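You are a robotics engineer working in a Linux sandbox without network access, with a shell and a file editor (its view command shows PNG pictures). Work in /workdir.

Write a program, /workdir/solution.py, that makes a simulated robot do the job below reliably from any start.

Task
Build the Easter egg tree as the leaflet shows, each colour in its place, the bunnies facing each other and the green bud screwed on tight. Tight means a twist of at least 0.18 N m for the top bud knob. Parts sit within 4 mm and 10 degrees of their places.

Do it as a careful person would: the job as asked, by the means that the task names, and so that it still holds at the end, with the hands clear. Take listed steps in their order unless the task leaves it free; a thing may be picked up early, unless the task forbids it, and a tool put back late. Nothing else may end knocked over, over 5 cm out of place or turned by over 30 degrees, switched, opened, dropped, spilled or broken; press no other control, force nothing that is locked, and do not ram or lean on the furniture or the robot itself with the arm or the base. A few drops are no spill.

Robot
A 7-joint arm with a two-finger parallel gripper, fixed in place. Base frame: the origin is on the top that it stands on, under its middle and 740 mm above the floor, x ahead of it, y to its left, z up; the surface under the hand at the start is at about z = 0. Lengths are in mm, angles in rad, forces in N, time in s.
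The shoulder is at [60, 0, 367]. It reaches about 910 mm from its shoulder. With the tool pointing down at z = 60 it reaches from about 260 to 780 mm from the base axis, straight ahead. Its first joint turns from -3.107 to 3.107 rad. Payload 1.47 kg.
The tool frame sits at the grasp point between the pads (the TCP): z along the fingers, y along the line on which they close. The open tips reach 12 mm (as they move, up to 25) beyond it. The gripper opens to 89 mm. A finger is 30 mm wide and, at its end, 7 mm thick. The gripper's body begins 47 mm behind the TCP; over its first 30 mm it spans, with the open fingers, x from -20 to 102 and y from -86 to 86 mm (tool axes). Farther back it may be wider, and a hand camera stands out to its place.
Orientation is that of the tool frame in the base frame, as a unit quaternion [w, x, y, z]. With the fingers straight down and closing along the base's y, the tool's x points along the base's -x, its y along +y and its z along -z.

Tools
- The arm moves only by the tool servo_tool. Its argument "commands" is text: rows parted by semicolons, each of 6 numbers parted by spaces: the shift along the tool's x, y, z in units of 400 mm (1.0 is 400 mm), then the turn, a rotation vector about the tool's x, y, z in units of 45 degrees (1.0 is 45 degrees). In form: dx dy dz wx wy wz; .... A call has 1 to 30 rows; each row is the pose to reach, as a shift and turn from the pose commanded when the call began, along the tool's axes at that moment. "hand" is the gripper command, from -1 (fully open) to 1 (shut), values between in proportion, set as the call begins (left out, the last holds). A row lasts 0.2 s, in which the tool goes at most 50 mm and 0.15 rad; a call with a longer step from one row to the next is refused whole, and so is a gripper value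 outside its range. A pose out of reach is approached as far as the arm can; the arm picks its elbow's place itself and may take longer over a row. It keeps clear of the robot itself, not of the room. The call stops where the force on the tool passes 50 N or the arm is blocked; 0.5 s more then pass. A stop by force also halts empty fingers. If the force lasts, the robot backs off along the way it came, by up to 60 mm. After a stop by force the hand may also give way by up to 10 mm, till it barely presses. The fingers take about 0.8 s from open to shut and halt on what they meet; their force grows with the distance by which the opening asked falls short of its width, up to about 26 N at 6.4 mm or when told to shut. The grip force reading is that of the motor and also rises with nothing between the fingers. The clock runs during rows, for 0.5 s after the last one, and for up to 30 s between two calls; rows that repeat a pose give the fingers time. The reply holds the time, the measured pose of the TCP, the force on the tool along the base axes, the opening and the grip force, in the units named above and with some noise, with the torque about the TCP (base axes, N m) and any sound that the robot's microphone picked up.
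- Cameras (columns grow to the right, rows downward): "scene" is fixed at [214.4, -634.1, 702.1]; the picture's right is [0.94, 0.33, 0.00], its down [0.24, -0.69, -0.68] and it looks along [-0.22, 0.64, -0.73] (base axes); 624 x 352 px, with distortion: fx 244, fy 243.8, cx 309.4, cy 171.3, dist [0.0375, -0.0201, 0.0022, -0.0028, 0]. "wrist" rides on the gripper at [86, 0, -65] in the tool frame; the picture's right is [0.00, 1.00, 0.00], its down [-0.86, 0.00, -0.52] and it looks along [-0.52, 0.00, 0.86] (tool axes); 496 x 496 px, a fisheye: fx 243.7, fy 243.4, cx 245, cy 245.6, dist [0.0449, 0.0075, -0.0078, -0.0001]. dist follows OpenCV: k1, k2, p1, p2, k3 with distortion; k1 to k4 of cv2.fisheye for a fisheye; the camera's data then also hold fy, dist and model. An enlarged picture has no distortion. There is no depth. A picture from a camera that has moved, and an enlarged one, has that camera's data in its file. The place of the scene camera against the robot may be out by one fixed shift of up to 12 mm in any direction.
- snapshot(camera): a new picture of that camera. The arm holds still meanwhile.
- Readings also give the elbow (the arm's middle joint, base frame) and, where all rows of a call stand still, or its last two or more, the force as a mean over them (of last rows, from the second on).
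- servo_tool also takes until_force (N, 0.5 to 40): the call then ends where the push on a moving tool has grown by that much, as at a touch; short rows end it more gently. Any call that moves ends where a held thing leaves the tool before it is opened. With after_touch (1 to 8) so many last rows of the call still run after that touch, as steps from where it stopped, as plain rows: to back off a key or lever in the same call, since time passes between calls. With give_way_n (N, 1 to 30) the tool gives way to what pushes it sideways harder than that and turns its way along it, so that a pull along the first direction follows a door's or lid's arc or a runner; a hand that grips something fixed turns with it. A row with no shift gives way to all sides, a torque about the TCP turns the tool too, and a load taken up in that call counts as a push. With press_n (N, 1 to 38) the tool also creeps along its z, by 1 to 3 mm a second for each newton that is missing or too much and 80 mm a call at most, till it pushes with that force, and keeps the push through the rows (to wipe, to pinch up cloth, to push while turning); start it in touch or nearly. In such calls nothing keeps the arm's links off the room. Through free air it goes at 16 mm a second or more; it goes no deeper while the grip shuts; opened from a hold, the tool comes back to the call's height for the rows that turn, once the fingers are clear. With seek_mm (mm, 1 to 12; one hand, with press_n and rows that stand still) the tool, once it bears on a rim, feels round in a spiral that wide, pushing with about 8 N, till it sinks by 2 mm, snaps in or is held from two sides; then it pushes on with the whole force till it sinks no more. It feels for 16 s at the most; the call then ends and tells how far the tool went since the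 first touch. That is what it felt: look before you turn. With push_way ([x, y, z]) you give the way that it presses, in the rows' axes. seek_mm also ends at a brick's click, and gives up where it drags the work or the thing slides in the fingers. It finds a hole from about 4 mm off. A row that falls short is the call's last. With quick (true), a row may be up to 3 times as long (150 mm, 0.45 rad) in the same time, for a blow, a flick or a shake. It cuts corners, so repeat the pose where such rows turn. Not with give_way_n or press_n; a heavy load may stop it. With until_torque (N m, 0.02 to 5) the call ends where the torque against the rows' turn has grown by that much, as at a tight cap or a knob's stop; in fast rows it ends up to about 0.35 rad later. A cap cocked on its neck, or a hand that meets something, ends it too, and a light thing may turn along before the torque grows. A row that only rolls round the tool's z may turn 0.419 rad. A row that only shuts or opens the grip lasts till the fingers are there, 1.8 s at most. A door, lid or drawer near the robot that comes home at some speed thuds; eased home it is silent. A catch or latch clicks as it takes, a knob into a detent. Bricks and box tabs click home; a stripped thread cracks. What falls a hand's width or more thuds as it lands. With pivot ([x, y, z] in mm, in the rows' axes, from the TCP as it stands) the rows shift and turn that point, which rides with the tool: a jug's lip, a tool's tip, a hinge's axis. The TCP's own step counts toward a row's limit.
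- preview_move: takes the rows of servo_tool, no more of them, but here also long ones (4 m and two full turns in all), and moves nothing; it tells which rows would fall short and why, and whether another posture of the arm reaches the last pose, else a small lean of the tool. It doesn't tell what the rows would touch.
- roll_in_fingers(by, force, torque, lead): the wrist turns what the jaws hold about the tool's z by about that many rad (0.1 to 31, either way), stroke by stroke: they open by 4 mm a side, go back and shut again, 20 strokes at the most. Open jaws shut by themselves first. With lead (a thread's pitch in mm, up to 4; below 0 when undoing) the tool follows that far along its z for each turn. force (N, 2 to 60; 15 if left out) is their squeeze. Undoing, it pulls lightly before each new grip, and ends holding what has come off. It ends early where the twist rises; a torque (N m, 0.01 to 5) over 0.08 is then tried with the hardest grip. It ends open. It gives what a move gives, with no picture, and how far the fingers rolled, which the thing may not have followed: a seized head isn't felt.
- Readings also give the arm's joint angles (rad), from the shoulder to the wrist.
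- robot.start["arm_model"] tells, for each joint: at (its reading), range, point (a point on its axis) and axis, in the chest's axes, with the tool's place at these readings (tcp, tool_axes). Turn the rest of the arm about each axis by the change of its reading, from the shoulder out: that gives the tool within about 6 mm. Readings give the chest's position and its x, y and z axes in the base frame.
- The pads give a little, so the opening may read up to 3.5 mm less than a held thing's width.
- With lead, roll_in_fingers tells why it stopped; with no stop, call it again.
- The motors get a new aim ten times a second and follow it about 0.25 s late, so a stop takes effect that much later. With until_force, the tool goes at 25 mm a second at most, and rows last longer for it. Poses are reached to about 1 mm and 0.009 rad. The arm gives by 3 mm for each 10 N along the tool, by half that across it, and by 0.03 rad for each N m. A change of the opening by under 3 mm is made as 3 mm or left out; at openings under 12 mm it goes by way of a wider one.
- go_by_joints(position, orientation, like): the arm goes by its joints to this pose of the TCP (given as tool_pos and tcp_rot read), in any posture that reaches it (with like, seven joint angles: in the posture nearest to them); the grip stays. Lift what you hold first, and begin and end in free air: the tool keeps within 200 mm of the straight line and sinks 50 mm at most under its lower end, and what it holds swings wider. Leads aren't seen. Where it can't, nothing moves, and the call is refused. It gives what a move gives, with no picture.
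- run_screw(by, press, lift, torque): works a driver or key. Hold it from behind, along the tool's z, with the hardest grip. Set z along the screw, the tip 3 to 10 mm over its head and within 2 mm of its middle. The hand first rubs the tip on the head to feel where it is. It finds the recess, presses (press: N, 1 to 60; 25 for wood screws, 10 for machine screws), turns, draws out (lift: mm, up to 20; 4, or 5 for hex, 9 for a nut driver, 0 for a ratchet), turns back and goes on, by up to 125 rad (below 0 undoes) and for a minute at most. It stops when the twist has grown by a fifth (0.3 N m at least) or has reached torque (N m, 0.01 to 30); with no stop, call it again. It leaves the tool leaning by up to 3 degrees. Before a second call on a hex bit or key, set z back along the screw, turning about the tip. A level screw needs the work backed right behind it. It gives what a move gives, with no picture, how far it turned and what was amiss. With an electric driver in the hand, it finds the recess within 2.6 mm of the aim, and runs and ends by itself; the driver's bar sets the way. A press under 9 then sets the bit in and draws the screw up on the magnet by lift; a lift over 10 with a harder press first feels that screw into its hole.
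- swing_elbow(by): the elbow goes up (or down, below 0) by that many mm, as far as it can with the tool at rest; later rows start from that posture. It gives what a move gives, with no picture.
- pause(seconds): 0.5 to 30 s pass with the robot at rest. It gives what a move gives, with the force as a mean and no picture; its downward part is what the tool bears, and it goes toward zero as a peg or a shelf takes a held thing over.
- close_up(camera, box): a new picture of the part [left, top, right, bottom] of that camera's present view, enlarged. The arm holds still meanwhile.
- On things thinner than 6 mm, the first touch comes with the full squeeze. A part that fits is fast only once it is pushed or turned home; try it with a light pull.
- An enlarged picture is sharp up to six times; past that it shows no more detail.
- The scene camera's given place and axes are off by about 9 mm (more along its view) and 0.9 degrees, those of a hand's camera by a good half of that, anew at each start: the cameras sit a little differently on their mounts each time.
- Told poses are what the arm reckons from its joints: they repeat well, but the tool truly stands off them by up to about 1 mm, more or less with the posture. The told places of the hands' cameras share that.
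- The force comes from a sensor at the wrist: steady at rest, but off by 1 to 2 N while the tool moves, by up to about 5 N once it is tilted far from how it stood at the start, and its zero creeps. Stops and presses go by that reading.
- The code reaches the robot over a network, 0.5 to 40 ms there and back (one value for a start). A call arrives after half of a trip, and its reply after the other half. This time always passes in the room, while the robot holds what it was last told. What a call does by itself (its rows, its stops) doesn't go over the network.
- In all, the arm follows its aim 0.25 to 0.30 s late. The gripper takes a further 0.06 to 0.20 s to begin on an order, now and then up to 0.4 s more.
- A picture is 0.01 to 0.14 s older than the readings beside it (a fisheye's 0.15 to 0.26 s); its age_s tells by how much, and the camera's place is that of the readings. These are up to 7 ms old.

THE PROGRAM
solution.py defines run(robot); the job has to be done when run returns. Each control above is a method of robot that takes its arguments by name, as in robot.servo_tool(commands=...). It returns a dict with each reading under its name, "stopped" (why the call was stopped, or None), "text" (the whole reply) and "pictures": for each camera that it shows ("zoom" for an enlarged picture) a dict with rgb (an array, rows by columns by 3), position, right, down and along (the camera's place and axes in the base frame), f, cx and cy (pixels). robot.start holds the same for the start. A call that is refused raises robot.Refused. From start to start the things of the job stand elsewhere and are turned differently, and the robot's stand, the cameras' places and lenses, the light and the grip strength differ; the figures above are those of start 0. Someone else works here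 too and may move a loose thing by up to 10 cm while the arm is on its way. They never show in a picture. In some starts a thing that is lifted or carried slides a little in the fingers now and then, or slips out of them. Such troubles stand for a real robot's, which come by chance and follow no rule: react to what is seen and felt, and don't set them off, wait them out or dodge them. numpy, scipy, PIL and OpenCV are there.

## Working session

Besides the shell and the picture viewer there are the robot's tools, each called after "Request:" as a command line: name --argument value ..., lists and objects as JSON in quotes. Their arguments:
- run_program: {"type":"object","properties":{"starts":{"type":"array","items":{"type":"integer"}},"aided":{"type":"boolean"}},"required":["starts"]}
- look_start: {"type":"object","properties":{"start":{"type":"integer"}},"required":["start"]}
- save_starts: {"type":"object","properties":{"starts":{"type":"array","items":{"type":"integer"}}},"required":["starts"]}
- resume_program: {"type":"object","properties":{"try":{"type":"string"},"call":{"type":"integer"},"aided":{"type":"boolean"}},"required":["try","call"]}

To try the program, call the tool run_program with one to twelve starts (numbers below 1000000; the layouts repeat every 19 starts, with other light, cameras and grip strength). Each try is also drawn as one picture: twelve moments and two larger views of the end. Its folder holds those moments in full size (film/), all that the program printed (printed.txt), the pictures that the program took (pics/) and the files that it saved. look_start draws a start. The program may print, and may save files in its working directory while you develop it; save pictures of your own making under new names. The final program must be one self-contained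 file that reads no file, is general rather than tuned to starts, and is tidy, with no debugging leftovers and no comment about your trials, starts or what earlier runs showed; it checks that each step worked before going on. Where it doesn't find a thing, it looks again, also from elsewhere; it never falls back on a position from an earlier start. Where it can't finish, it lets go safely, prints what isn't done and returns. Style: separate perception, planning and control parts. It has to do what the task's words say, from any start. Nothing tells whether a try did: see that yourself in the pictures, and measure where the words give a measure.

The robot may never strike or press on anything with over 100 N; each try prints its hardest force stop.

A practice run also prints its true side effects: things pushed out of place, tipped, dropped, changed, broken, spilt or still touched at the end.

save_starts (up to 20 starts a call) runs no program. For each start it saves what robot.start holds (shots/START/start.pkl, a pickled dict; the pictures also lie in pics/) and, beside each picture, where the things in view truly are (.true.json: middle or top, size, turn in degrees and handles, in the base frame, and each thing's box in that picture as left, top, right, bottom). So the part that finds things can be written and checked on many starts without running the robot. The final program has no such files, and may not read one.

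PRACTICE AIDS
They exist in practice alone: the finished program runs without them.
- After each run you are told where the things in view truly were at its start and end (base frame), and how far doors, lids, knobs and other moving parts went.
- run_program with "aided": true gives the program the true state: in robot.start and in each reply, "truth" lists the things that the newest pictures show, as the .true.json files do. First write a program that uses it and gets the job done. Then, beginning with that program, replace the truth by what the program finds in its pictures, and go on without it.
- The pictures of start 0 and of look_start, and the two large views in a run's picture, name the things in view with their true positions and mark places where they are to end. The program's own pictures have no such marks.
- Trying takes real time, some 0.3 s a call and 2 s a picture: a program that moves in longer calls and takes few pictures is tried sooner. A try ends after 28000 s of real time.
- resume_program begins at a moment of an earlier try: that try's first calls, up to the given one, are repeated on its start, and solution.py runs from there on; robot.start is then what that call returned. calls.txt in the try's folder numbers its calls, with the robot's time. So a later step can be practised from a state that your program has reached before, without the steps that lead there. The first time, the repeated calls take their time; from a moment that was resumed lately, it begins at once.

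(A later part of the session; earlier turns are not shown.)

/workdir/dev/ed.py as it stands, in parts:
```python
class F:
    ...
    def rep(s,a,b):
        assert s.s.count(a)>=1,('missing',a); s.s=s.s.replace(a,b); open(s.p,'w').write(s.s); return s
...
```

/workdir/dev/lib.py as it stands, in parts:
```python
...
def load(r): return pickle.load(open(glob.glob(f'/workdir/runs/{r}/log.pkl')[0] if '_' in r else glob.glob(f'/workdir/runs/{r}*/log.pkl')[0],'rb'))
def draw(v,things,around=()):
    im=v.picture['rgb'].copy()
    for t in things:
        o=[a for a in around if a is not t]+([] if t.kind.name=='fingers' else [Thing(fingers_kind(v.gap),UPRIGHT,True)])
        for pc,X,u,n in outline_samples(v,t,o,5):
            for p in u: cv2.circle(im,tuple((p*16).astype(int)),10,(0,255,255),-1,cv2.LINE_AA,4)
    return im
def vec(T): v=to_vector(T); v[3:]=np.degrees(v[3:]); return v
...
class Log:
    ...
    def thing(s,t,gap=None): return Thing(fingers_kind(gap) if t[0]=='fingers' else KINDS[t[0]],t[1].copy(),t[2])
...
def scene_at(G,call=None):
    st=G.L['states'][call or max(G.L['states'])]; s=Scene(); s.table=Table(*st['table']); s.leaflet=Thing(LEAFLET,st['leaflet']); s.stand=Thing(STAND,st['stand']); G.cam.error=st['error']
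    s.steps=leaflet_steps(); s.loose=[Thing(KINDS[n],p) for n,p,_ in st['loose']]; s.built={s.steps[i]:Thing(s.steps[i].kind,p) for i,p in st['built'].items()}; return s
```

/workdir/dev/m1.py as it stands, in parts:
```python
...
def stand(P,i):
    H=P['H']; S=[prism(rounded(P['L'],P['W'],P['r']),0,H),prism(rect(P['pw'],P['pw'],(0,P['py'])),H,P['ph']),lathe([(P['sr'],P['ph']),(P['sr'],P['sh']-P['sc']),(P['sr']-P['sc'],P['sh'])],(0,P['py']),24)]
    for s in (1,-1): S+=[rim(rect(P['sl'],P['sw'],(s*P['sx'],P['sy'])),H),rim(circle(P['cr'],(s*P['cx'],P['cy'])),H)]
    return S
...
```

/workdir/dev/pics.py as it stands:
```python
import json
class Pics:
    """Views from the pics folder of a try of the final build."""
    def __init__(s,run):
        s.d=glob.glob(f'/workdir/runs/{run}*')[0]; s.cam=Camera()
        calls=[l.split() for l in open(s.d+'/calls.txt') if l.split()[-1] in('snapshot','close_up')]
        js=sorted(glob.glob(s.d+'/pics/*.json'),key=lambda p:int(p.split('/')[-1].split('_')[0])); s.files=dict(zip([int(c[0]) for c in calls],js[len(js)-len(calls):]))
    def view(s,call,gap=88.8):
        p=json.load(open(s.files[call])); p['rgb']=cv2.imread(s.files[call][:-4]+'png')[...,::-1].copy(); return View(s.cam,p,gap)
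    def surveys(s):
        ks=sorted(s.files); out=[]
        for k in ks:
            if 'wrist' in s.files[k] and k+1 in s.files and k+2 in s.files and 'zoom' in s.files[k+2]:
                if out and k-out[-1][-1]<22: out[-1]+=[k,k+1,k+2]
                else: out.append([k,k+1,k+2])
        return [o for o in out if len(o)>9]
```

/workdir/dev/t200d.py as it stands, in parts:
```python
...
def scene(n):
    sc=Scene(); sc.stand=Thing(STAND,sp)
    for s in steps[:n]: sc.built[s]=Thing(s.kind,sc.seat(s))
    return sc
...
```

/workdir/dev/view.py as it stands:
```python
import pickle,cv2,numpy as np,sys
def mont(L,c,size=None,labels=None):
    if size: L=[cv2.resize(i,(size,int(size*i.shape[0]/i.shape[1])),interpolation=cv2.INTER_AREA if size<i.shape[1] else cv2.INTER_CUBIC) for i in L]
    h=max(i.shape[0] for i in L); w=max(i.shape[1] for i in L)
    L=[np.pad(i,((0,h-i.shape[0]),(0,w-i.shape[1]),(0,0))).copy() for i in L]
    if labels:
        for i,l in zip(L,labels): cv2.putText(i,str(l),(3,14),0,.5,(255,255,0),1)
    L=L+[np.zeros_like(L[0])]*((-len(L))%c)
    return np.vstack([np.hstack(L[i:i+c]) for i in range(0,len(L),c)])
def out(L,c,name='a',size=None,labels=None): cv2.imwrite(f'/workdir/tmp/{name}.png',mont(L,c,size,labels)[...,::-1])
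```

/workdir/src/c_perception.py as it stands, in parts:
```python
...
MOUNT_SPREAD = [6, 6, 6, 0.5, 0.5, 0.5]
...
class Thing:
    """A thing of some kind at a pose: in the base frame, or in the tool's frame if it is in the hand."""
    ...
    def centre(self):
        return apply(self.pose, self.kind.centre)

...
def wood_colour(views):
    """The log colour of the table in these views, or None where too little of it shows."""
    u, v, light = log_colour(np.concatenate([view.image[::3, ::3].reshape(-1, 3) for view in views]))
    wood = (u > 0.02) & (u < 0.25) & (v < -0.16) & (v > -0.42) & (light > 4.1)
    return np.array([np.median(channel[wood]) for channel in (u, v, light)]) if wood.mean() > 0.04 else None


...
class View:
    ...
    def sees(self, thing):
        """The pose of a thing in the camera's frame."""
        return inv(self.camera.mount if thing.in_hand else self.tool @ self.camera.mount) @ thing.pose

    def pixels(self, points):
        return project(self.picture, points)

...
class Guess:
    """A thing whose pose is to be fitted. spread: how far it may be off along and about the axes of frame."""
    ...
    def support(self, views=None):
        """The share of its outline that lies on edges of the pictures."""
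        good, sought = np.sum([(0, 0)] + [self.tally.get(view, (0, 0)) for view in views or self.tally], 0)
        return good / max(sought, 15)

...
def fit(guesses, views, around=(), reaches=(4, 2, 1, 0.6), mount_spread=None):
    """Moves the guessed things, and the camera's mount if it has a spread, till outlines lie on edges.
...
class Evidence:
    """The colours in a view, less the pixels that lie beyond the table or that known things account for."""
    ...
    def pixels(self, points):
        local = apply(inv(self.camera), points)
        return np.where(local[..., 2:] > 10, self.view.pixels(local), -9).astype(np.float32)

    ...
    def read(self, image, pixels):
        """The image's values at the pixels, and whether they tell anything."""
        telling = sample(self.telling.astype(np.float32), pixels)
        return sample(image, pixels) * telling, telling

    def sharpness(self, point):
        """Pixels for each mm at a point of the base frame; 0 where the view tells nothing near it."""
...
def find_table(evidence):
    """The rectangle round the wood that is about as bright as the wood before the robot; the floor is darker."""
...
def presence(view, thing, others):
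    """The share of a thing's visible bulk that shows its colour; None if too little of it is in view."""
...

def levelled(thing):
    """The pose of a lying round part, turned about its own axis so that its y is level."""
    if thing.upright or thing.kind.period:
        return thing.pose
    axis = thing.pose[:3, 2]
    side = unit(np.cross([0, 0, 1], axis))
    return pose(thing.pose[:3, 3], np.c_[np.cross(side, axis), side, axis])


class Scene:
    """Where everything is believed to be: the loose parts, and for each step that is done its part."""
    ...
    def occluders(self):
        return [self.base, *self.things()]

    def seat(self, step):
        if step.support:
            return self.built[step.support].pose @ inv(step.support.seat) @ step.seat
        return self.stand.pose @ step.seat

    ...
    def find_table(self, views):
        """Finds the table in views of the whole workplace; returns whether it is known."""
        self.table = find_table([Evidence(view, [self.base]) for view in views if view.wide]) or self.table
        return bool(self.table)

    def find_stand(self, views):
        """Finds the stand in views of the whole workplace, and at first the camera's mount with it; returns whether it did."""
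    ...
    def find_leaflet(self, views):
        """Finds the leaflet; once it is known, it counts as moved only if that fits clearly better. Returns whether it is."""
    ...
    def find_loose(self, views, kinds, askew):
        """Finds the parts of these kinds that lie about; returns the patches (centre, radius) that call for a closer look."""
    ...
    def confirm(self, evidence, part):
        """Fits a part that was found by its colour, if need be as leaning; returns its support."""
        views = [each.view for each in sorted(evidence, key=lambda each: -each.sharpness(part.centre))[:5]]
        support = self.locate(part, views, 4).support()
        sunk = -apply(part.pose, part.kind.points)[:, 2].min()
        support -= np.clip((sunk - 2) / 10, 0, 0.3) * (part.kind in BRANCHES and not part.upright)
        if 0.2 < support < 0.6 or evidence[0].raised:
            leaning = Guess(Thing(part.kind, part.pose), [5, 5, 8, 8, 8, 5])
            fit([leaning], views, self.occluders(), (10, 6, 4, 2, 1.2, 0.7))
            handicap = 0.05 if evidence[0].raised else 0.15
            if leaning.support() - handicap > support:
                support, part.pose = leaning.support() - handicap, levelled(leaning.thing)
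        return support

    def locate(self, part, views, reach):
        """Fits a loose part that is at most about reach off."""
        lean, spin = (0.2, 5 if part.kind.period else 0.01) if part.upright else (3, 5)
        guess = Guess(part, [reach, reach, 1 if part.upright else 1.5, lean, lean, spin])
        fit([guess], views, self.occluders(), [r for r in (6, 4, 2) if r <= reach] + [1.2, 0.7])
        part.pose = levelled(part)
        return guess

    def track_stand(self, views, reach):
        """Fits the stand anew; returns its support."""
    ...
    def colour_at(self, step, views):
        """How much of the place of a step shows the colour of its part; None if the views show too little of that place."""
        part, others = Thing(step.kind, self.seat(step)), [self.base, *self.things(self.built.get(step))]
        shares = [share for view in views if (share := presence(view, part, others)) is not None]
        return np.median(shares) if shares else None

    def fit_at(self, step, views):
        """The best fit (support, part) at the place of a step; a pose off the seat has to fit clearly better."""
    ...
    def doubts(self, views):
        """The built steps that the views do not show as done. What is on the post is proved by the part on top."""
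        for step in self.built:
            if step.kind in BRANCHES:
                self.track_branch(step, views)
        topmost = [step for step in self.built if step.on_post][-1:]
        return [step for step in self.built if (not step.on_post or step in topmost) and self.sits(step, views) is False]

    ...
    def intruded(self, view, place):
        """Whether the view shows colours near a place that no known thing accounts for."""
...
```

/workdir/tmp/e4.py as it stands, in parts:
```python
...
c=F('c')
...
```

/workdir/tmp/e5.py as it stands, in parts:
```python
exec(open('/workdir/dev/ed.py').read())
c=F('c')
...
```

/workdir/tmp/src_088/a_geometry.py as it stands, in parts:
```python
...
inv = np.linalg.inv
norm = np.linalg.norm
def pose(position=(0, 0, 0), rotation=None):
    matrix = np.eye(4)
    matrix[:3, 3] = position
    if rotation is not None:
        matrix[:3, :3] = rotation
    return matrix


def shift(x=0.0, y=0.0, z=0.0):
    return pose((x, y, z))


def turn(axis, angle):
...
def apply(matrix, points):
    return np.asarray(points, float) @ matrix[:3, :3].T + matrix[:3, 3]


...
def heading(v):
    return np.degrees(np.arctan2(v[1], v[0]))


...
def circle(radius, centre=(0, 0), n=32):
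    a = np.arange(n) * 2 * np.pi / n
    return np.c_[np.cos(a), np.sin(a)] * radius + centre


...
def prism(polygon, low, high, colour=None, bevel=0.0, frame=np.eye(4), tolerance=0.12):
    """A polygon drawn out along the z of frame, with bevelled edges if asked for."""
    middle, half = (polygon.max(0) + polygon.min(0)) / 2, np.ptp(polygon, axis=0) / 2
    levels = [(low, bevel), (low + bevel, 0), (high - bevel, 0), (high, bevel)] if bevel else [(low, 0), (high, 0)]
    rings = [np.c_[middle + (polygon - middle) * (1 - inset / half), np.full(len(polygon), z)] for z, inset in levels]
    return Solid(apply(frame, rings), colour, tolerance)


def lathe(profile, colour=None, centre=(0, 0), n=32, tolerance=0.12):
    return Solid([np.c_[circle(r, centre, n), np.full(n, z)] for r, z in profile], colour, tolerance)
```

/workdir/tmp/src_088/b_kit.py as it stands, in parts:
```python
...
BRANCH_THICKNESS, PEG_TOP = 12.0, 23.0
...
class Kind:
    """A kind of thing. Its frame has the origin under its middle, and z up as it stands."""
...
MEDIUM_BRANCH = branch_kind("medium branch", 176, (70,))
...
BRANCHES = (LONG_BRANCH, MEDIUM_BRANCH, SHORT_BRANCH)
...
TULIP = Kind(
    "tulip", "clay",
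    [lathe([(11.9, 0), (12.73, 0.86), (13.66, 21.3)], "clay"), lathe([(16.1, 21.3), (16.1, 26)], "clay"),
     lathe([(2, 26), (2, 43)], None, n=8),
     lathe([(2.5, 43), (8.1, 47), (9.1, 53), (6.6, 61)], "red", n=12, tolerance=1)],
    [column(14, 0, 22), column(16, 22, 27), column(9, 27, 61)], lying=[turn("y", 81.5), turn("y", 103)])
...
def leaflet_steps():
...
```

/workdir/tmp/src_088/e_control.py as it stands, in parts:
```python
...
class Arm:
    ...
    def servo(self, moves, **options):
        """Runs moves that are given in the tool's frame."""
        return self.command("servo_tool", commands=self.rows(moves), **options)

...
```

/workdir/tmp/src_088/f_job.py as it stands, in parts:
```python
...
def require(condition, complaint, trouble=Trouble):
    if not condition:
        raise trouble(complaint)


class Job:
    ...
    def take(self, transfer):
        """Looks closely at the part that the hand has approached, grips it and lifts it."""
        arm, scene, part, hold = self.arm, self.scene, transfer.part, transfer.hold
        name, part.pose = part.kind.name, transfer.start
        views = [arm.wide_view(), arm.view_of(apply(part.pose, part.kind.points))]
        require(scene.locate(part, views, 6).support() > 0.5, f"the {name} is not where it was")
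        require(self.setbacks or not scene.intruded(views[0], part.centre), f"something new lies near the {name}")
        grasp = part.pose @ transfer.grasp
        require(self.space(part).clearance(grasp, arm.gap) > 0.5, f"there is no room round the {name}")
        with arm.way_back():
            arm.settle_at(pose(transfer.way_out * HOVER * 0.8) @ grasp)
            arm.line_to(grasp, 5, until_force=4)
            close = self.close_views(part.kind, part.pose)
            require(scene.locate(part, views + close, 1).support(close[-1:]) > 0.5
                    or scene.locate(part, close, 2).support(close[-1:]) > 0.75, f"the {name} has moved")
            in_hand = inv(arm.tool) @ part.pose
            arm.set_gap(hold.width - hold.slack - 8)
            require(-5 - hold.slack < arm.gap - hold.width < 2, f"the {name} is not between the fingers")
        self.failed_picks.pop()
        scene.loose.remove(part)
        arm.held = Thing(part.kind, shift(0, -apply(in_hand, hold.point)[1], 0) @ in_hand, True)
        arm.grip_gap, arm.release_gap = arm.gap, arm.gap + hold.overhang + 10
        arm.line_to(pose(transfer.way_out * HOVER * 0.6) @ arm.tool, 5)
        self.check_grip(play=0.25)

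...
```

View /workdir/runs/088_start219/film.png

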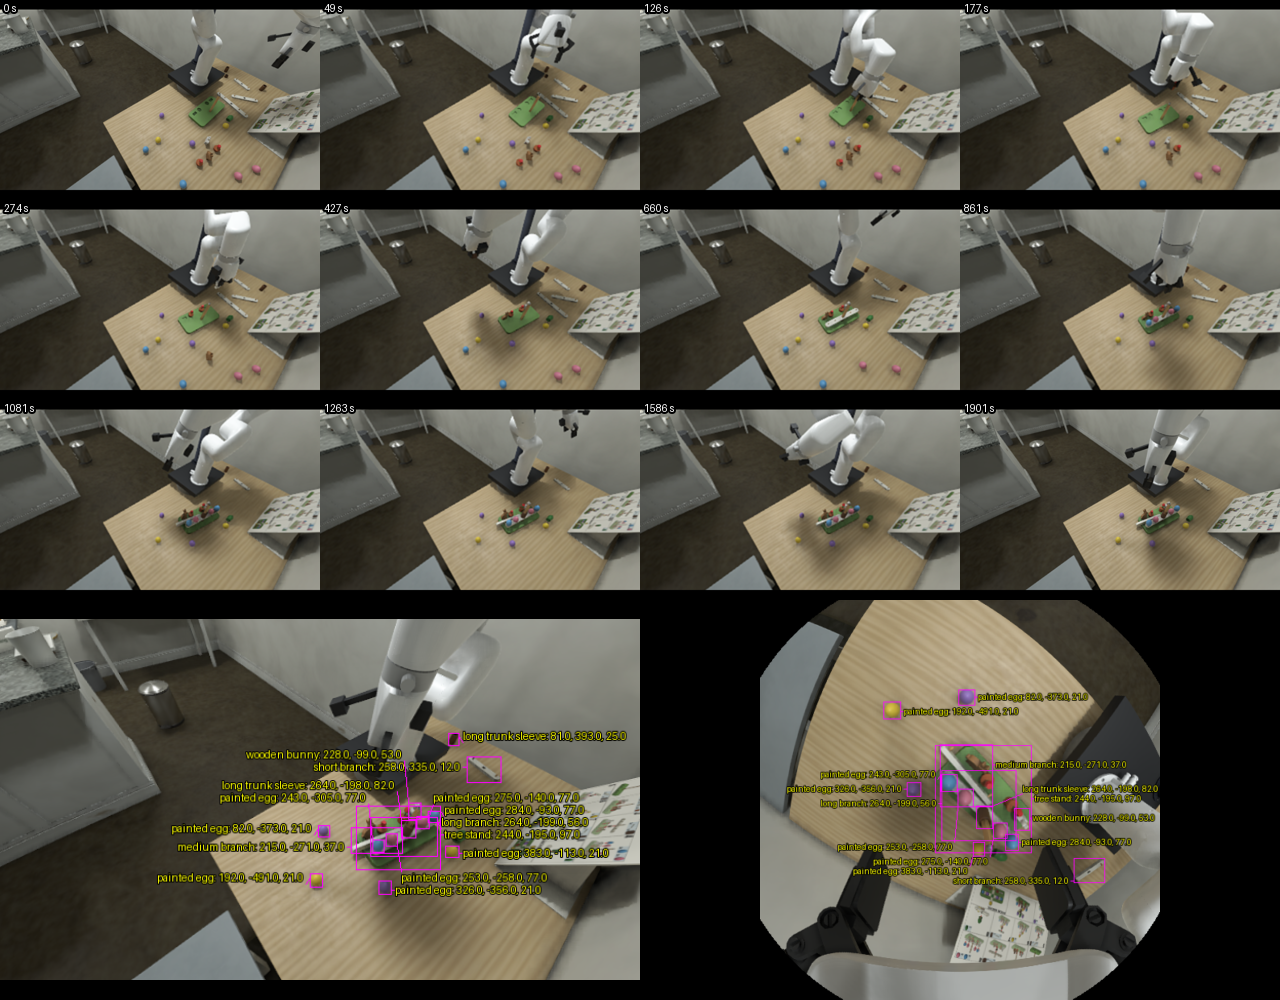

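```bash
cd /workdir; sed -n '760,776p;835,873p' runs/088_start219/calls.txt | tr '\n' ';' | sed 's/servo_tool/sv/g'; cat > dev/t219.py <<'E'
exec(open('/workdir/dev/lib.py').read()); exec(open('/workdir/dev/pics.py').read())
P=Pics('088_start219')
ks=[k for k in sorted(P.files) if 765<k<770 or 841<k<872]; print(ks)
best=[k for k in sorted(P.files) if 873<k<1000 and 'zoom' in P.files[k]]
def green(k):
    im=P.view(k).picture['rgb'].astype(int); return ((im[...,1]>im[...,0]*1.15)&(im[...,1]>im[...,2]*1.15)).mean()
best=sorted(best,key=lambda k:-green(k))[:4]
out([P.view(k).picture['rgb'] for k in ks+best],4,'a',size=400,labels=ks+best)
E
python3 dev/t219.py
```

```text
760 953.8 s sv;761 956.9 s sv;762 956.9 s snapshot;763 956.9 s close_up;764 958.6 s sv;765 961.1 s sv;766 961.1 s snapshot;767 961.1 s close_up;768 961.4 s preview_move;769 962.9 s sv;770 962.9 s preview_move;771 965.2 s sv;772 965.3 s preview_move;773 970.3 s sv;774 972.4 s sv;775 974.4 s sv;776 974.4 s snapshot;835 1034.2 s sv;836 1037.3 s sv;837 1037.3 s snapshot;838 1037.3 s close_up;839 1039.0 s sv;840 1040.3 s sv;841 1043.5 s sv;842 1043.5 s snapshot;843 1043.5 s close_up;844 1045.2 s sv;845 1047.7 s sv;846 1047.7 s snapshot;847 1047.7 s close_up;848 1047.9 s preview_move;849 1052.3 s sv;850 1054.7 s sv;851 1054.7 s snapshot;852 1054.7 s close_up;853 1058.3 s sv;854 1058.3 s snapshot;855 1058.3 s close_up;856 1060.9 s sv;857 1062.3 s sv;858 1063.6 s sv;859 1065.0 s sv;860 1066.3 s sv;861 1068.6 s sv;862 1070.0 s sv;863 1071.5 s sv;864 1072.7 s sv;865 1074.8 s sv;866 1074.8 s preview_move;867 1076.4 s sv;868 1076.4 s preview_move;869 1081.4 s sv;870 1082.5 s swing_elbow;871 1085.1 s sv;872 1087.0 s sv;873 1087.0 s snapshot;[766, 767, 842, 843, 846, 847, 851, 852, 854, 855]
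```

View /workdir/tmp/a.png

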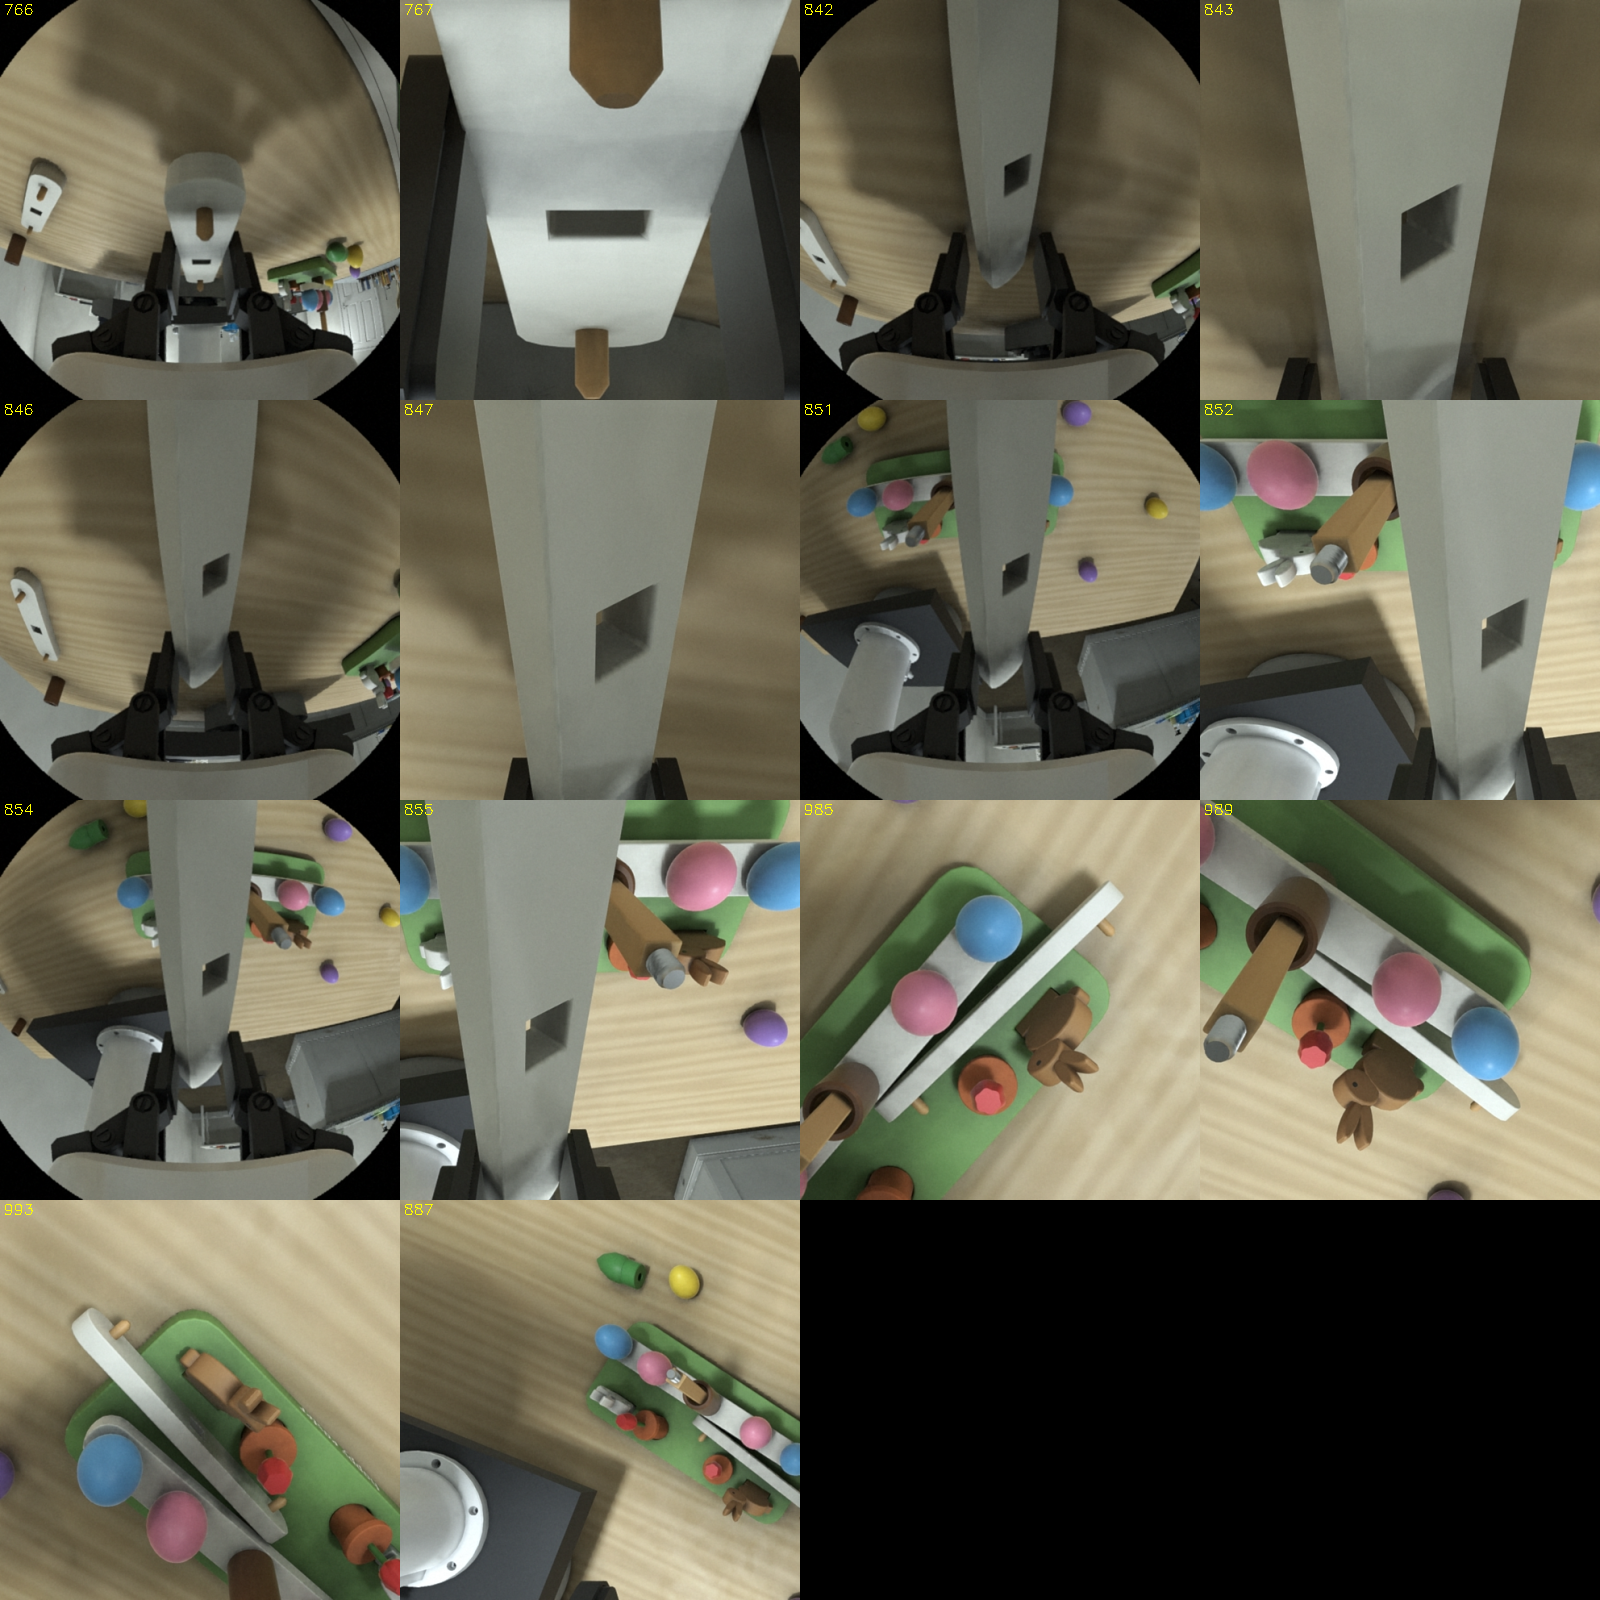

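```bash
cd /workdir; cat > dev/t219a.py <<'E'
exec(open('/workdir/dev/lib.py').read()); exec(open('/workdir/dev/pics.py').read())
P=Pics('088_start219'); S=P.surveys(); steps=leaflet_steps()
views=[P.view(k) for k in S[0] if k<66]
P.cam.wood=wood_colour([v for v in views if not v.wide])
sc=Scene(); print(sc.find_table(views),sc.find_stand(views),sc.find_leaflet(views))
ks=[k for k in P.files if 66<k<102]
sv=[P.view(k,g) for k,g in zip([k for k in ks if 'wrist' in P.files[k]],(45,30,15,15,15,15))]
fit([Guess(sc.stand,[8,8,1,.1,.1,3])],sv,sc.occluders(),(8,5,3,2,1,.6),MOUNT_SPREAD); print(vec(sc.stand.pose),vec(P.cam.error))
P.cam.calibrated=True
v=[P.view(k,26) for k in S[1]]; print(sc.find_stand(v),sc.track_stand(v,3),vec(sc.stand.pose))
for s in steps[:11]: sc.built[s]=Thing(s.kind,sc.seat(s))
v=[P.view(k) for k in S[3]]; print(sc.track_stand(v,3),[s.kind.name for s in sc.doubts(v)])
_confirm=Scene.confirm
def confirm(self,ev,part):
    r=_confirm(self,ev,part)
    if part.kind is MEDIUM_BRANCH: print('  confirm',part.pose[2,:3].round(2),part.centre.round(),round(r,2))
    return r
Scene.confirm=confirm
_m=matches
def matches(ev,kind,*a):
    r=_m(ev,kind,*a)
    if kind is MEDIUM_BRANCH: print('  matches',[(m.pose[2,1:3].round(1).tolist(),round(m.area),round(m.fill,2)) for m in r[:6]])
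    return r
print(sc.find_loose(v,[s.kind for s in steps[11:]],[]))
for p in sc.loose: print(p.kind.name,p.centre.round(),p.pose[2,:3].round(2))
pickle.dump(dict(table=(sc.table.frame,sc.table.half),leaflet=sc.leaflet.pose,stand=sc.stand.pose,loose=[(p.kind.name,p.pose,False) for p in sc.loose],built={steps.index(k):t.pose for k,t in sc.built.items()},error=P.cam.error,wood=P.cam.wood,held=None,tight=None),open('/workdir/tmp/s219.pkl','wb'))
E
time python3 dev/t219a.py
```

```text
True True True
[ 241.23 -104.54   -0.63    0.09    0.15  -89.71] [-1.09 -4.26  2.82 -0.28 -0.26  0.57]
True 0.7361809045226131 [ 242.27 -195.21   -0.39   -0.13    0.34 -101.89]
0.8092672413793104 []
  matches [([0.7, -0.7], 3832, np.float32(0.84)), ([0.0, 1.0], 3809, np.float32(0.83)), ([0.7, -0.7], 3270, np.float32(0.89)), ([1.0, 0.0], 3117, np.float32(0.93)), ([1.0, 0.0], 3093, np.float32(0.94))]
  matches [([0.0, 1.0], 2835, np.float32(0.54)), ([0.7, -0.7], 2804, np.float32(0.6)), ([0.7, -0.7], 2727, np.float32(0.51)), ([1.0, 0.0], 2096, np.float32(0.6)), ([1.0, 0.0], 1995, np.float32(0.59))]
  matches [([0.7, -0.7], 247, np.float32(0.18)), ([0.7, -0.7], 239, np.float32(0.2)), ([0.0, 1.0], 212, np.float32(0.17)), ([1.0, 0.0], 179, np.float32(0.17)), ([1.0, 0.0], 176, np.float32(0.16))]
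  matches [([1.0, 0.0], 90, np.float32(0.15)), ([1.0, 0.0], 89, np.float32(0.13)), ([0.7, -0.7], 80, np.float32(0.09)), ([0.7, -0.7], 78, np.float32(0.08)), ([0.0, 1.0], 68, np.float32(0.07))]
  confirm [-0.    0.65 -0.76] [379. 180.   8.] 0.96
  confirm [-0. -0.  1.] [379. 178.  15.] 0.79
  confirm [-0.01  0.03 -1.  ] [380. 177.   6.] 0.75
  confirm [0.   0.66 0.75] [380. 173.  16.] 0.76
  confirm [-0.    0.65 -0.76] [379. 180.   7.] 0.85
[(array([378.95, 180.42,   7.69]), np.float64(88.69503932013335))]
medium branch [379. 180.   8.] [-0.    0.65 -0.76]
short branch [259. 336.  10.] [-0. -0.  1.]
bud [371. -38.  15.] [-1.    0.    0.02]
long sleeve [ 82. 395.  23.] [ 0. -0.  1.]
yellow egg [ 384. -114.   20.] [0. 0. 1.]
yellow egg [ 190. -492.   20.] [ 0. -0.  1.]
purple egg [ 325. -357.   20.] [ 0. -0.  1.]
purple egg [  81. -372.   20.] [0. 0. 1.]
real	0m30.187s
user	0m31.932s
sys	0m0.468s
```

```bash
cd /workdir; cat > dev/t219b.py <<'E'
exec(open('/workdir/dev/lib.py').read()); exec(open('/workdir/dev/pics.py').read())
P=Pics('088_start219'); st=pickle.load(open('/workdir/tmp/s219.pkl','rb'))
class G: L={'states':{1:st}}; cam=P.cam
P.cam.wood=st['wood']; P.cam.calibrated=True
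sc=scene_at(G); part=sc.loose[0]; true=part.pose; steps=sc.steps
up=shift(*part.centre[:2])@turn('z',heading(true[:2,0]))
hover=[P.view(k,41) for k in (837,838)]; close=[P.view(k,41) for k in (842,843)]
for name,start in (('lying',true),('upright',up)):
    part.pose=start; g=sc.locate(part,hover,6); print(name,'hover %.2f'%g.support(),[round(g.support([v]),2) for v in hover],vec(part.pose))
    pegs=[Thing(Kind('peg','timber',[s]),part.pose) for s in part.kind.solids[1:]]
    print('   pegs',[[presence(v,p,[]) for v in hover] for p in pegs])
    g=sc.locate(part,hover+close,1); print('   close %.2f'%g.support(close[-1:]),'%.2f'%g.support(close[:1]))
S=P.surveys(); v=[P.view(k) for k in S[4][:30]]; print(S[4][:32])
print(sc.track_stand(v,3)); sc.loose=[p for p in sc.loose[1:]]
d=sc.doubts(v); print([s.kind.name for s in d])
for s in steps[:4]:
    sup,p=sc.fit_at(s,v); print(s.kind.name,sc.colour_at(s,v),sup,vec(inv(sc.seat(s))@p.pose))
_confirm=Scene.confirm
def confirm(self,ev,part):
    r=_confirm(self,ev,part)
    if part.kind in (MEDIUM_BRANCH,TULIP): print('  confirm',part.kind.name,part.pose[2,:3].round(2),part.centre.round(),round(r,2))
    return r
Scene.confirm=confirm
print(sc.find_loose(v,[s.kind for s in steps[11:]+d],[]))
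for p in sc.loose: print(p.kind.name,p.centre.round(),p.pose[2,:3].round(2))
E
time python3 dev/t219b.py; python3 - <<'E'
import pickle,glob,numpy as np
R={}
for p in sorted(glob.glob('/workdir/runs/06[1-9]*/log.pkl'))[:24]:
    L=pickle.load(open(p,'rb'))
    for f in L['fits']:
        g=f['guesses'][0]
        if f['who']=='locate' and len(f['views'])==2 and f['reaches'][0]==6: R.setdefault((g['thing'][0].split()[-1],bool(g['thing'][1][2,2]>.9)),[]).append(g['support'])
for k,v in R.items(): print(k,len(v),np.sort(v)[:8].round(2),np.median(v).round(2))
E
```

```text
lying hover 1.00 [np.float64(1.0), np.float64(1.0)] [ 378.84  172.06   17.31   11.58 -165.48  -61.79]
   pegs [[np.float32(1.4702167e-05), np.float32(1.3318905e-05)], [np.float32(6.272689e-07), np.float32(3.3244282e-07)]]
   close 0.99 1.00
upright hover 0.81 [np.float64(0.8), np.float64(0.82)] [ 376.52  176.25    1.28   -0.01   -0.01 -171.93]
   pegs [[np.float32(3.1004745e-06), np.float32(3.1601987e-06)], [np.float32(2.2972908e-07), None]]
   close 0.90 0.77
[873, 874, 875, 881, 882, 883, 886, 887, 888, 891, 892, 893, 896, 897, 898, 901, 902, 903, 906, 907, 908, 911, 912, 913, 917, 918, 919, 922, 923, 924, 928, 929]
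0.7599557522123894
['tulip']
tulip 0.8427349 0.6267676767676768 [  1.29   3.25   4.44  16.72 -16.5    1.12]
tulip 0.84777445 0.8571428571428571 [ 0.23  0.24 -0.22  0.28  0.05  0.  ]
white bunny 0.9365723 0.6755555555555556 [-0.44 -0.12 -0.16  0.14  0.18 -0.77]
brown bunny 0.62684894 0.3333333333333333 [-0.09  0.1  -0.55  0.01  0.06  0.4 ]
  confirm medium branch [-0.01  1.    0.  ] [ 225. -275.   36.] 0.85
  confirm medium branch [ 0.01  1.   -0.01] [ 215. -271.   35.] 0.85
  confirm medium branch [-0.01  0.63 -0.78] [ 223. -272.   31.] 0.65
  confirm medium branch [ 0.01  0.51 -0.86] [ 229. -274.   38.] 0.51
  confirm medium branch [ 0. -0.  1.] [ 228. -273.   34.] 0.51
[(array([ 224.86, -274.6 ,   35.91]), np.float64(88.69503932013335)), (array([ 206., -120.,   22.]), np.float64(32.739273052406034))]
short branch [260. 338.   9.] [ 0. -0.  1.]
bud [372. -38.  15.] [-1.    0.    0.02]
long sleeve [ 82. 396.  24.] [0. 0. 1.]
yellow egg [ 384. -114.   20.] [ 0. -0.  1.]
yellow egg [ 191. -492.   20.] [ 0. -0.  1.]
purple egg [ 326. -357.   20.] [ 0. -0.  1.]
purple egg [  82. -372.   20.] [-0.  0.  1.]
medium branch [ 225. -275.   36.] [-0.01  1.    0.  ]
('tulip', True) 54 [0.   0.   0.08 0.86 0.86 0.86 0.86 0.86] 0.88
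('bunny', True) 57 [0.8  0.81 0.82 0.82 0.83 0.83 0.84 0.84] 0.91
('sleeve', True) 74 [0.85 0.87 0.88 0.89 0.89 0.89 0.9  0.9 ] 0.95
('branch', True) 52 [0.69 0.81 0.82 0.83 0.84 0.85 0.87 0.91] 0.96
('egg', True) 136 [0.   0.   0.94 0.95 0.96 0.96 0.96 0.96] 1.0
('bud', False) 17 [0.84 0.85 0.87 0.87 0.88 0.88 0.88 0.88] 0.88
('bud', True) 16 [0.   0.78 0.81 0.82 0.82 0.82 0.83 0.84] 0.84
('tulip', False) 4 [0.86 0.87 0.88 0.92] 0.87
('bunny', False) 7 [0.88 0.89 0.91 0.91 0.92 0.93 0.98] 0.91
('egg', False) 7 [0.96 0.98 0.99 0.99 1.   1.   1.  ] 0.99
('sleeve', False) 1 [0.95] 0.95
('branch', False) 1 [0.52] 0.52
real	0m37.631s
user	0m37.808s
sys	0m0.390s
```

```bash
cd /workdir; cat > dev/t_peg.py <<'E'
exec(open('/workdir/dev/lib.py').read()); exec(open('/workdir/dev/pics.py').read())
def whiteness(part,views,others=()):
    out=[]
    for solid in part.kind.solids[1:]:
        peg=Thing(Kind('peg','white',[prism(circle(2.2,solid.centre[:2],n=8),BRANCH_THICKNESS+1,PEG_TOP-3,'white')]),part.pose)
        out.append([presence(v,peg,others) for v in views])
    return np.array(out,float)
if sys.argv[1]=='a':
    P=Pics('088_start219'); st=pickle.load(open('/workdir/tmp/s219.pkl','rb'))
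    class G: L={'states':{1:st}}; cam=P.cam
    P.cam.wood=st['wood']; P.cam.calibrated=True
    sc=scene_at(G); part=sc.loose[0]; up=shift(*part.centre[:2])@turn('z',heading(part.pose[:2,0])); S=P.surveys()
    ev=[Evidence(P.view(k),[sc.base],sc.table) for k in S[3]]; views=[e.view for e in sorted(ev,key=lambda e:-e.sharpness(part.centre))[:5]]
    for vs in (views,[P.view(k,41) for k in (837,838)],[P.view(k,41) for k in (842,843)]):
        part.pose=up; sc.locate(part,vs,6); print(whiteness(part,vs).round(2).tolist())
    v=[P.view(k) for k in S[4][:60]]; sc.track_stand(v,3); t=sc.built[sc.steps[0]]
    ev=[Evidence(x,[sc.base],sc.table) for x in v]; ims=[]
    for e in sorted(ev,key=lambda e:-e.sharpness(t.centre))[:8]:
        x=e.view; c=apply(x.sees(t),TULIP.centre); px=x.pixels(c[None])[0]; r=int(x.picture['f']*50/norm(c)); im=np.pad(draw(x,[t]),((300,300),(300,300),(0,0))); a,b=(px+300).astype(int)
        ims.append(cv2.resize(im[b-r:b+r,a-r:a+r],(300,300),interpolation=cv2.INTER_CUBIC))
    out(ims,4,'a')
else:
    R={2:[],5:[]}
    for p in sorted(glob.glob('/workdir/runs/06[1-9]*/log.pkl'))[:26]:
        G=Log(p.split('/')[-2]); n5=0
        for f in G.fits:
            g=f['guesses'][0]; n=len(f['views'])
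            if f['who']=='locate' and n in R and 'branch' in g['thing'][0] and g['thing'][1][2,2]>.9 and g['support']>(.6 if n==2 else .8) and f['reaches'][0]==(6 if n==2 else 4):
                if n==5:
                    n5+=1
                    if n5>6: continue
                G.cam.error=f['error']; w=whiteness(G.thing(g['thing']),[G.view(i) for i,_ in f['views']])
                R[n].append((np.nanmedian(w) if np.isfinite(w).any() else -1,np.nanmean(w),g['support'],p.split('/')[-2],f['call'],g['thing'][0]))
    for n in R:
        print(n,len(R[n]),np.percentile([r[0] for r in R[n]],[0,25,50,75,90,100]).round(2))
        for r in sorted(R[n])[::-1][:8]: print('  ',np.round(r[:3],2),r[3:])
E
(OMP_NUM_THREADS=1 python3 dev/t_peg.py a & OMP_NUM_THREADS=1 python3 dev/t_peg.py b 2>/dev/null; wait)
```

```text
[[1.0, nan, 1.0, nan, nan], [1.0, 1.0, nan, 1.0, 1.0]]
[[0.99, 0.98], [1.0, nan]]
[[nan, nan], [1.0, nan]]
2 59 [0. 0. 0. 0. 0. 1.]
   [1.   1.   0.69] ('064_start135', 977, 'long branch')
   [0.   0.02 0.82] ('065_start153', 471, 'long branch')
   [0.   0.02 0.81] ('064_start135', 887, 'long branch')
   [0.   0.02 0.85] ('063_start125', 678, 'long branch')
   [0.   0.02 0.87] ('065_start138', 320, 'long branch')
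   [0.   0.02 0.82] ('062_start119', 588, 'long branch')
   [0.   0.   0.93] ('065_start137', 1052, 'short branch')
   [0.   0.02 0.84] ('061_start120', 323, 'long branch')
5 133 [0.   0.   0.   0.14 0.28 0.64]
   [0.64 0.41 0.81] ('065_start140', 329, 'short branch')
   [0.6  0.42 0.83] ('063_start125', 97, 'medium branch')
   [0.58 0.4  0.85] ('064_start135', 454, 'short branch')
   [0.56 0.44 0.81] ('065_start140', 98, 'short branch')
   [0.53 0.39 0.83] ('064_start133', 176, 'medium branch')
   [0.47 0.41 0.94] ('064_start133', 176, 'short branch')
   [0.46 0.37 0.83] ('063_start125', 180, 'medium branch')
   [0.46 0.53 0.92] ('061_start122', 105, 'medium branch')
```

View /workdir/tmp/a.png

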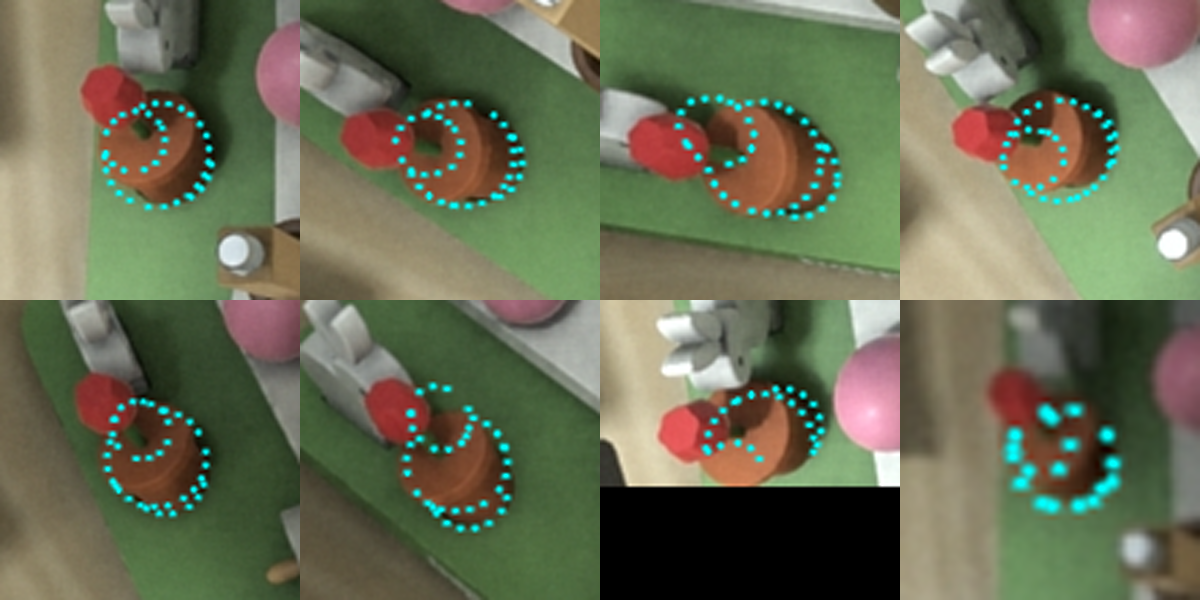

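```bash
cd /workdir; grep -n "^def lathe" -A6 src/a_geometry.py; python3 - <<'E'
exec(open('/workdir/dev/ed.py').read())
c=F('c')
c.rep('''def levelled(thing):''','''def pegs_lacking(part, views):
    """How white the places are where the pegs of a branch should show; its outline alone does not tell its two faces apart."""
    if part.kind not in BRANCHES:
        return 0.0
    slab, *pegs = part.kind.solids
    cores = [lathe([(2.2, BRANCH_THICKNESS + 1), (2.2, PEG_TOP - 3)], "white", peg.centre[:2], 8) for peg in pegs]
    slab, *cores = (Thing(Kind("piece", "white", [solid]), part.pose) for solid in (slab, *cores))
    shares = [share for core in cores for view in views if (share := presence(view, core, [slab])) is not None]
    return np.mean(shares) if shares else 0.0


def levelled(thing):''')
c.rep('''                support, part.pose = leaning.support() - handicap, levelled(leaning.thing)
        return support
''','''                support, part.pose = leaning.support() - handicap, levelled(leaning.thing)
        return support - 0.6 * max(0, pegs_lacking(part, views) - 0.5)
''')
F('f').rep('''        require(self.setbacks or not scene.intruded(views[0], part.centre)''','''        require(pegs_lacking(part, views) < 0.5, f"the {name} lies the other way up")
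        require(self.setbacks or not scene.intruded(views[0], part.centre)''')
E
cat > dev/t_peg2.py <<'E'
exec(open('/workdir/dev/lib.py').read())
R={}
for p in sorted(glob.glob('/workdir/runs/0[4-7]*/log.pkl'))[-70:]:
    G=Log(p.split('/')[-2]); n5=0
    for f in G.fits:
        g=f['guesses'][0]; n=len(f['views']); up=bool(g['thing'][1][2,2]>.9)
        if f['who']=='locate' and n in (2,5) and 'branch' in g['thing'][0] and g['support']>(.5 if n==2 else .85) and f['reaches'][0]==(6 if n==2 else 4):
            if n==5:
                n5+=up
                if n5>4 and up: continue
            G.cam.error=f['error']; w=pegs_lacking(G.thing(g['thing']),[G.view(i) for i,_ in f['views']])
            R.setdefault((n,up),[]).append((w,g['support'],p.split('/')[-2],f['call'],g['thing'][0],g['thing'][1][2,1:3].round(1)))
for n in R:
    print(n,len(R[n]),np.percentile([r[0] for r in R[n]],[0,25,50,75,90,100]).round(2))
    for r in sorted(R[n],key=lambda r:-r[0])[:6]: print('  ',np.round(r[:2],2),r[2:])
E
(OMP_NUM_THREADS=1 python3 dev/t219a.py | grep -v matches & OMP_NUM_THREADS=1 timeout 200 python3 dev/t_peg2.py > tmp/peg2.txt; wait); cat tmp/peg2.txt
```

```text
174:def lathe(profile, colour=None, centre=(0, 0), n=32, tolerance=0.12):
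175-    return Solid([np.c_[circle(r, centre, n), np.full(n, z)] for r, z in profile], colour, tolerance)
True True True
[ 241.23 -104.54   -0.63    0.09    0.15  -89.71] [-1.09 -4.26  2.82 -0.28 -0.26  0.57]
True 0.7361809045226131 [ 242.27 -195.21   -0.39   -0.13    0.34 -101.89]
0.8092672413793104 []
  confirm [-0.    0.65 -0.76] [379. 180.   8.] 0.96
  confirm [-0. -0.  1.] [379. 178.  15.] 0.49
  confirm [-0.01  0.03 -1.  ] [380. 177.   6.] 0.75
  confirm [0.   0.66 0.75] [380. 173.  16.] 0.46
  confirm [-0.    0.65 -0.76] [379. 180.   7.] 0.85
[(array([378.95, 180.42,   7.69]), np.float64(88.69503932013335))]
medium branch [379. 180.   8.] [-0.    0.65 -0.76]
short branch [259. 336.  10.] [-0. -0.  1.]
bud [371. -38.  15.] [-1.    0.    0.02]
long sleeve [ 82. 395.  23.] [ 0. -0.  1.]
yellow egg [ 384. -114.   20.] [0. 0. 1.]
yellow egg [ 190. -492.   20.] [ 0. -0.  1.]
purple egg [ 325. -357.   20.] [ 0. -0.  1.]
purple egg [  81. -372.   20.] [0. 0. 1.]
Traceback (most recent call last):
  File "/workdir/dev/t_peg2.py", line 4, in <module>
    G=Log(p.split('/')[-2]); n5=0
  File "<string>", line 20, in __init__
IndexError: list index out of range
```

```bash
cd /workdir; python3 - <<'E'
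s=open('dev/t_peg2.py').read()
s=s.replace("    G=Log(p.split('/')[-2]); n5=0","    try: G=Log(p.split('/')[-2]); n5=0\n    except Exception: continue")
open('dev/t_peg2.py','w').write(s)
E
timeout 200 python3 dev/t_peg2.py
```

```text
(5, True) 187 [0.   0.   0.09 0.21 0.32 1.  ]
   [1.   0.87] ('064_start135', 966, 'long branch', array([0., 1.]))
   [0.61 0.85] ('071_start191', 415, 'short branch', array([-0.,  1.]))
   [0.6  0.86] ('071_start191', 706, 'short branch', array([-0.,  1.]))
   [0.6  0.85] ('071_start191', 606, 'short branch', array([-0.,  1.]))
   [0.53 0.92] ('061_start122', 105, 'medium branch', array([-0.,  1.]))
   [0.41 0.94] ('064_start133', 176, 'short branch', array([0., 1.]))
(2, True) 191 [0.   0.   0.   0.   0.01 1.  ]
   [1.   0.69] ('064_start135', 977, 'long branch', array([-0.,  1.]))
   [1.   0.71] ('057_start113', 644, 'long branch', array([-0.,  1.]))
   [0.98 0.7 ] ('054_start104', 526, 'long branch', array([-0.,  1.]))
   [0.25 0.56] ('054_start104', 883, 'long branch', array([-0.,  1.]))
   [0.04 0.85] ('066_start144', 552, 'medium branch', array([-0.,  1.]))
   [0.02 0.82] ('062_start119', 588, 'long branch', array([-0.,  1.]))
(5, False) 413 [0.   0.   0.   0.   0.   0.99]
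   [0.99 0.85] ('063_start125', 1076, 'medium branch', array([ 0.5, -0.9]))
   [0.99 0.88] ('069_start150', 99, 'medium branch', array([ 0.5, -0.9]))
   [0.99 0.85] ('063_start125', 962, 'medium branch', array([ 0.5, -0.9]))
   [0.97 0.87] ('075_start179', 104, 'medium branch', array([ 0.7, -0.7]))
   [0.97 0.88] ('061_start122', 105, 'long branch', array([ 0.5, -0.9]))
   [0.97 0.86] ('064_start131', 342, 'medium branch', array([ 0.5, -0.9]))
(2, False) 4 [0. 0. 0. 0. 0. 0.]
   [0.   0.52] ('064_start133', 1498, 'medium branch', array([ 0.6, -0.7]))
   [0.   0.93] ('056_start104', 77, 'long branch', array([ 0.7, -0.8]))
   [0.   0.96] ('066_start143', 744, 'long branch', array([ 1., -0.]))
   [0.   0.95] ('056_start104', 212, 'long branch', array([ 1., -0.]))
```

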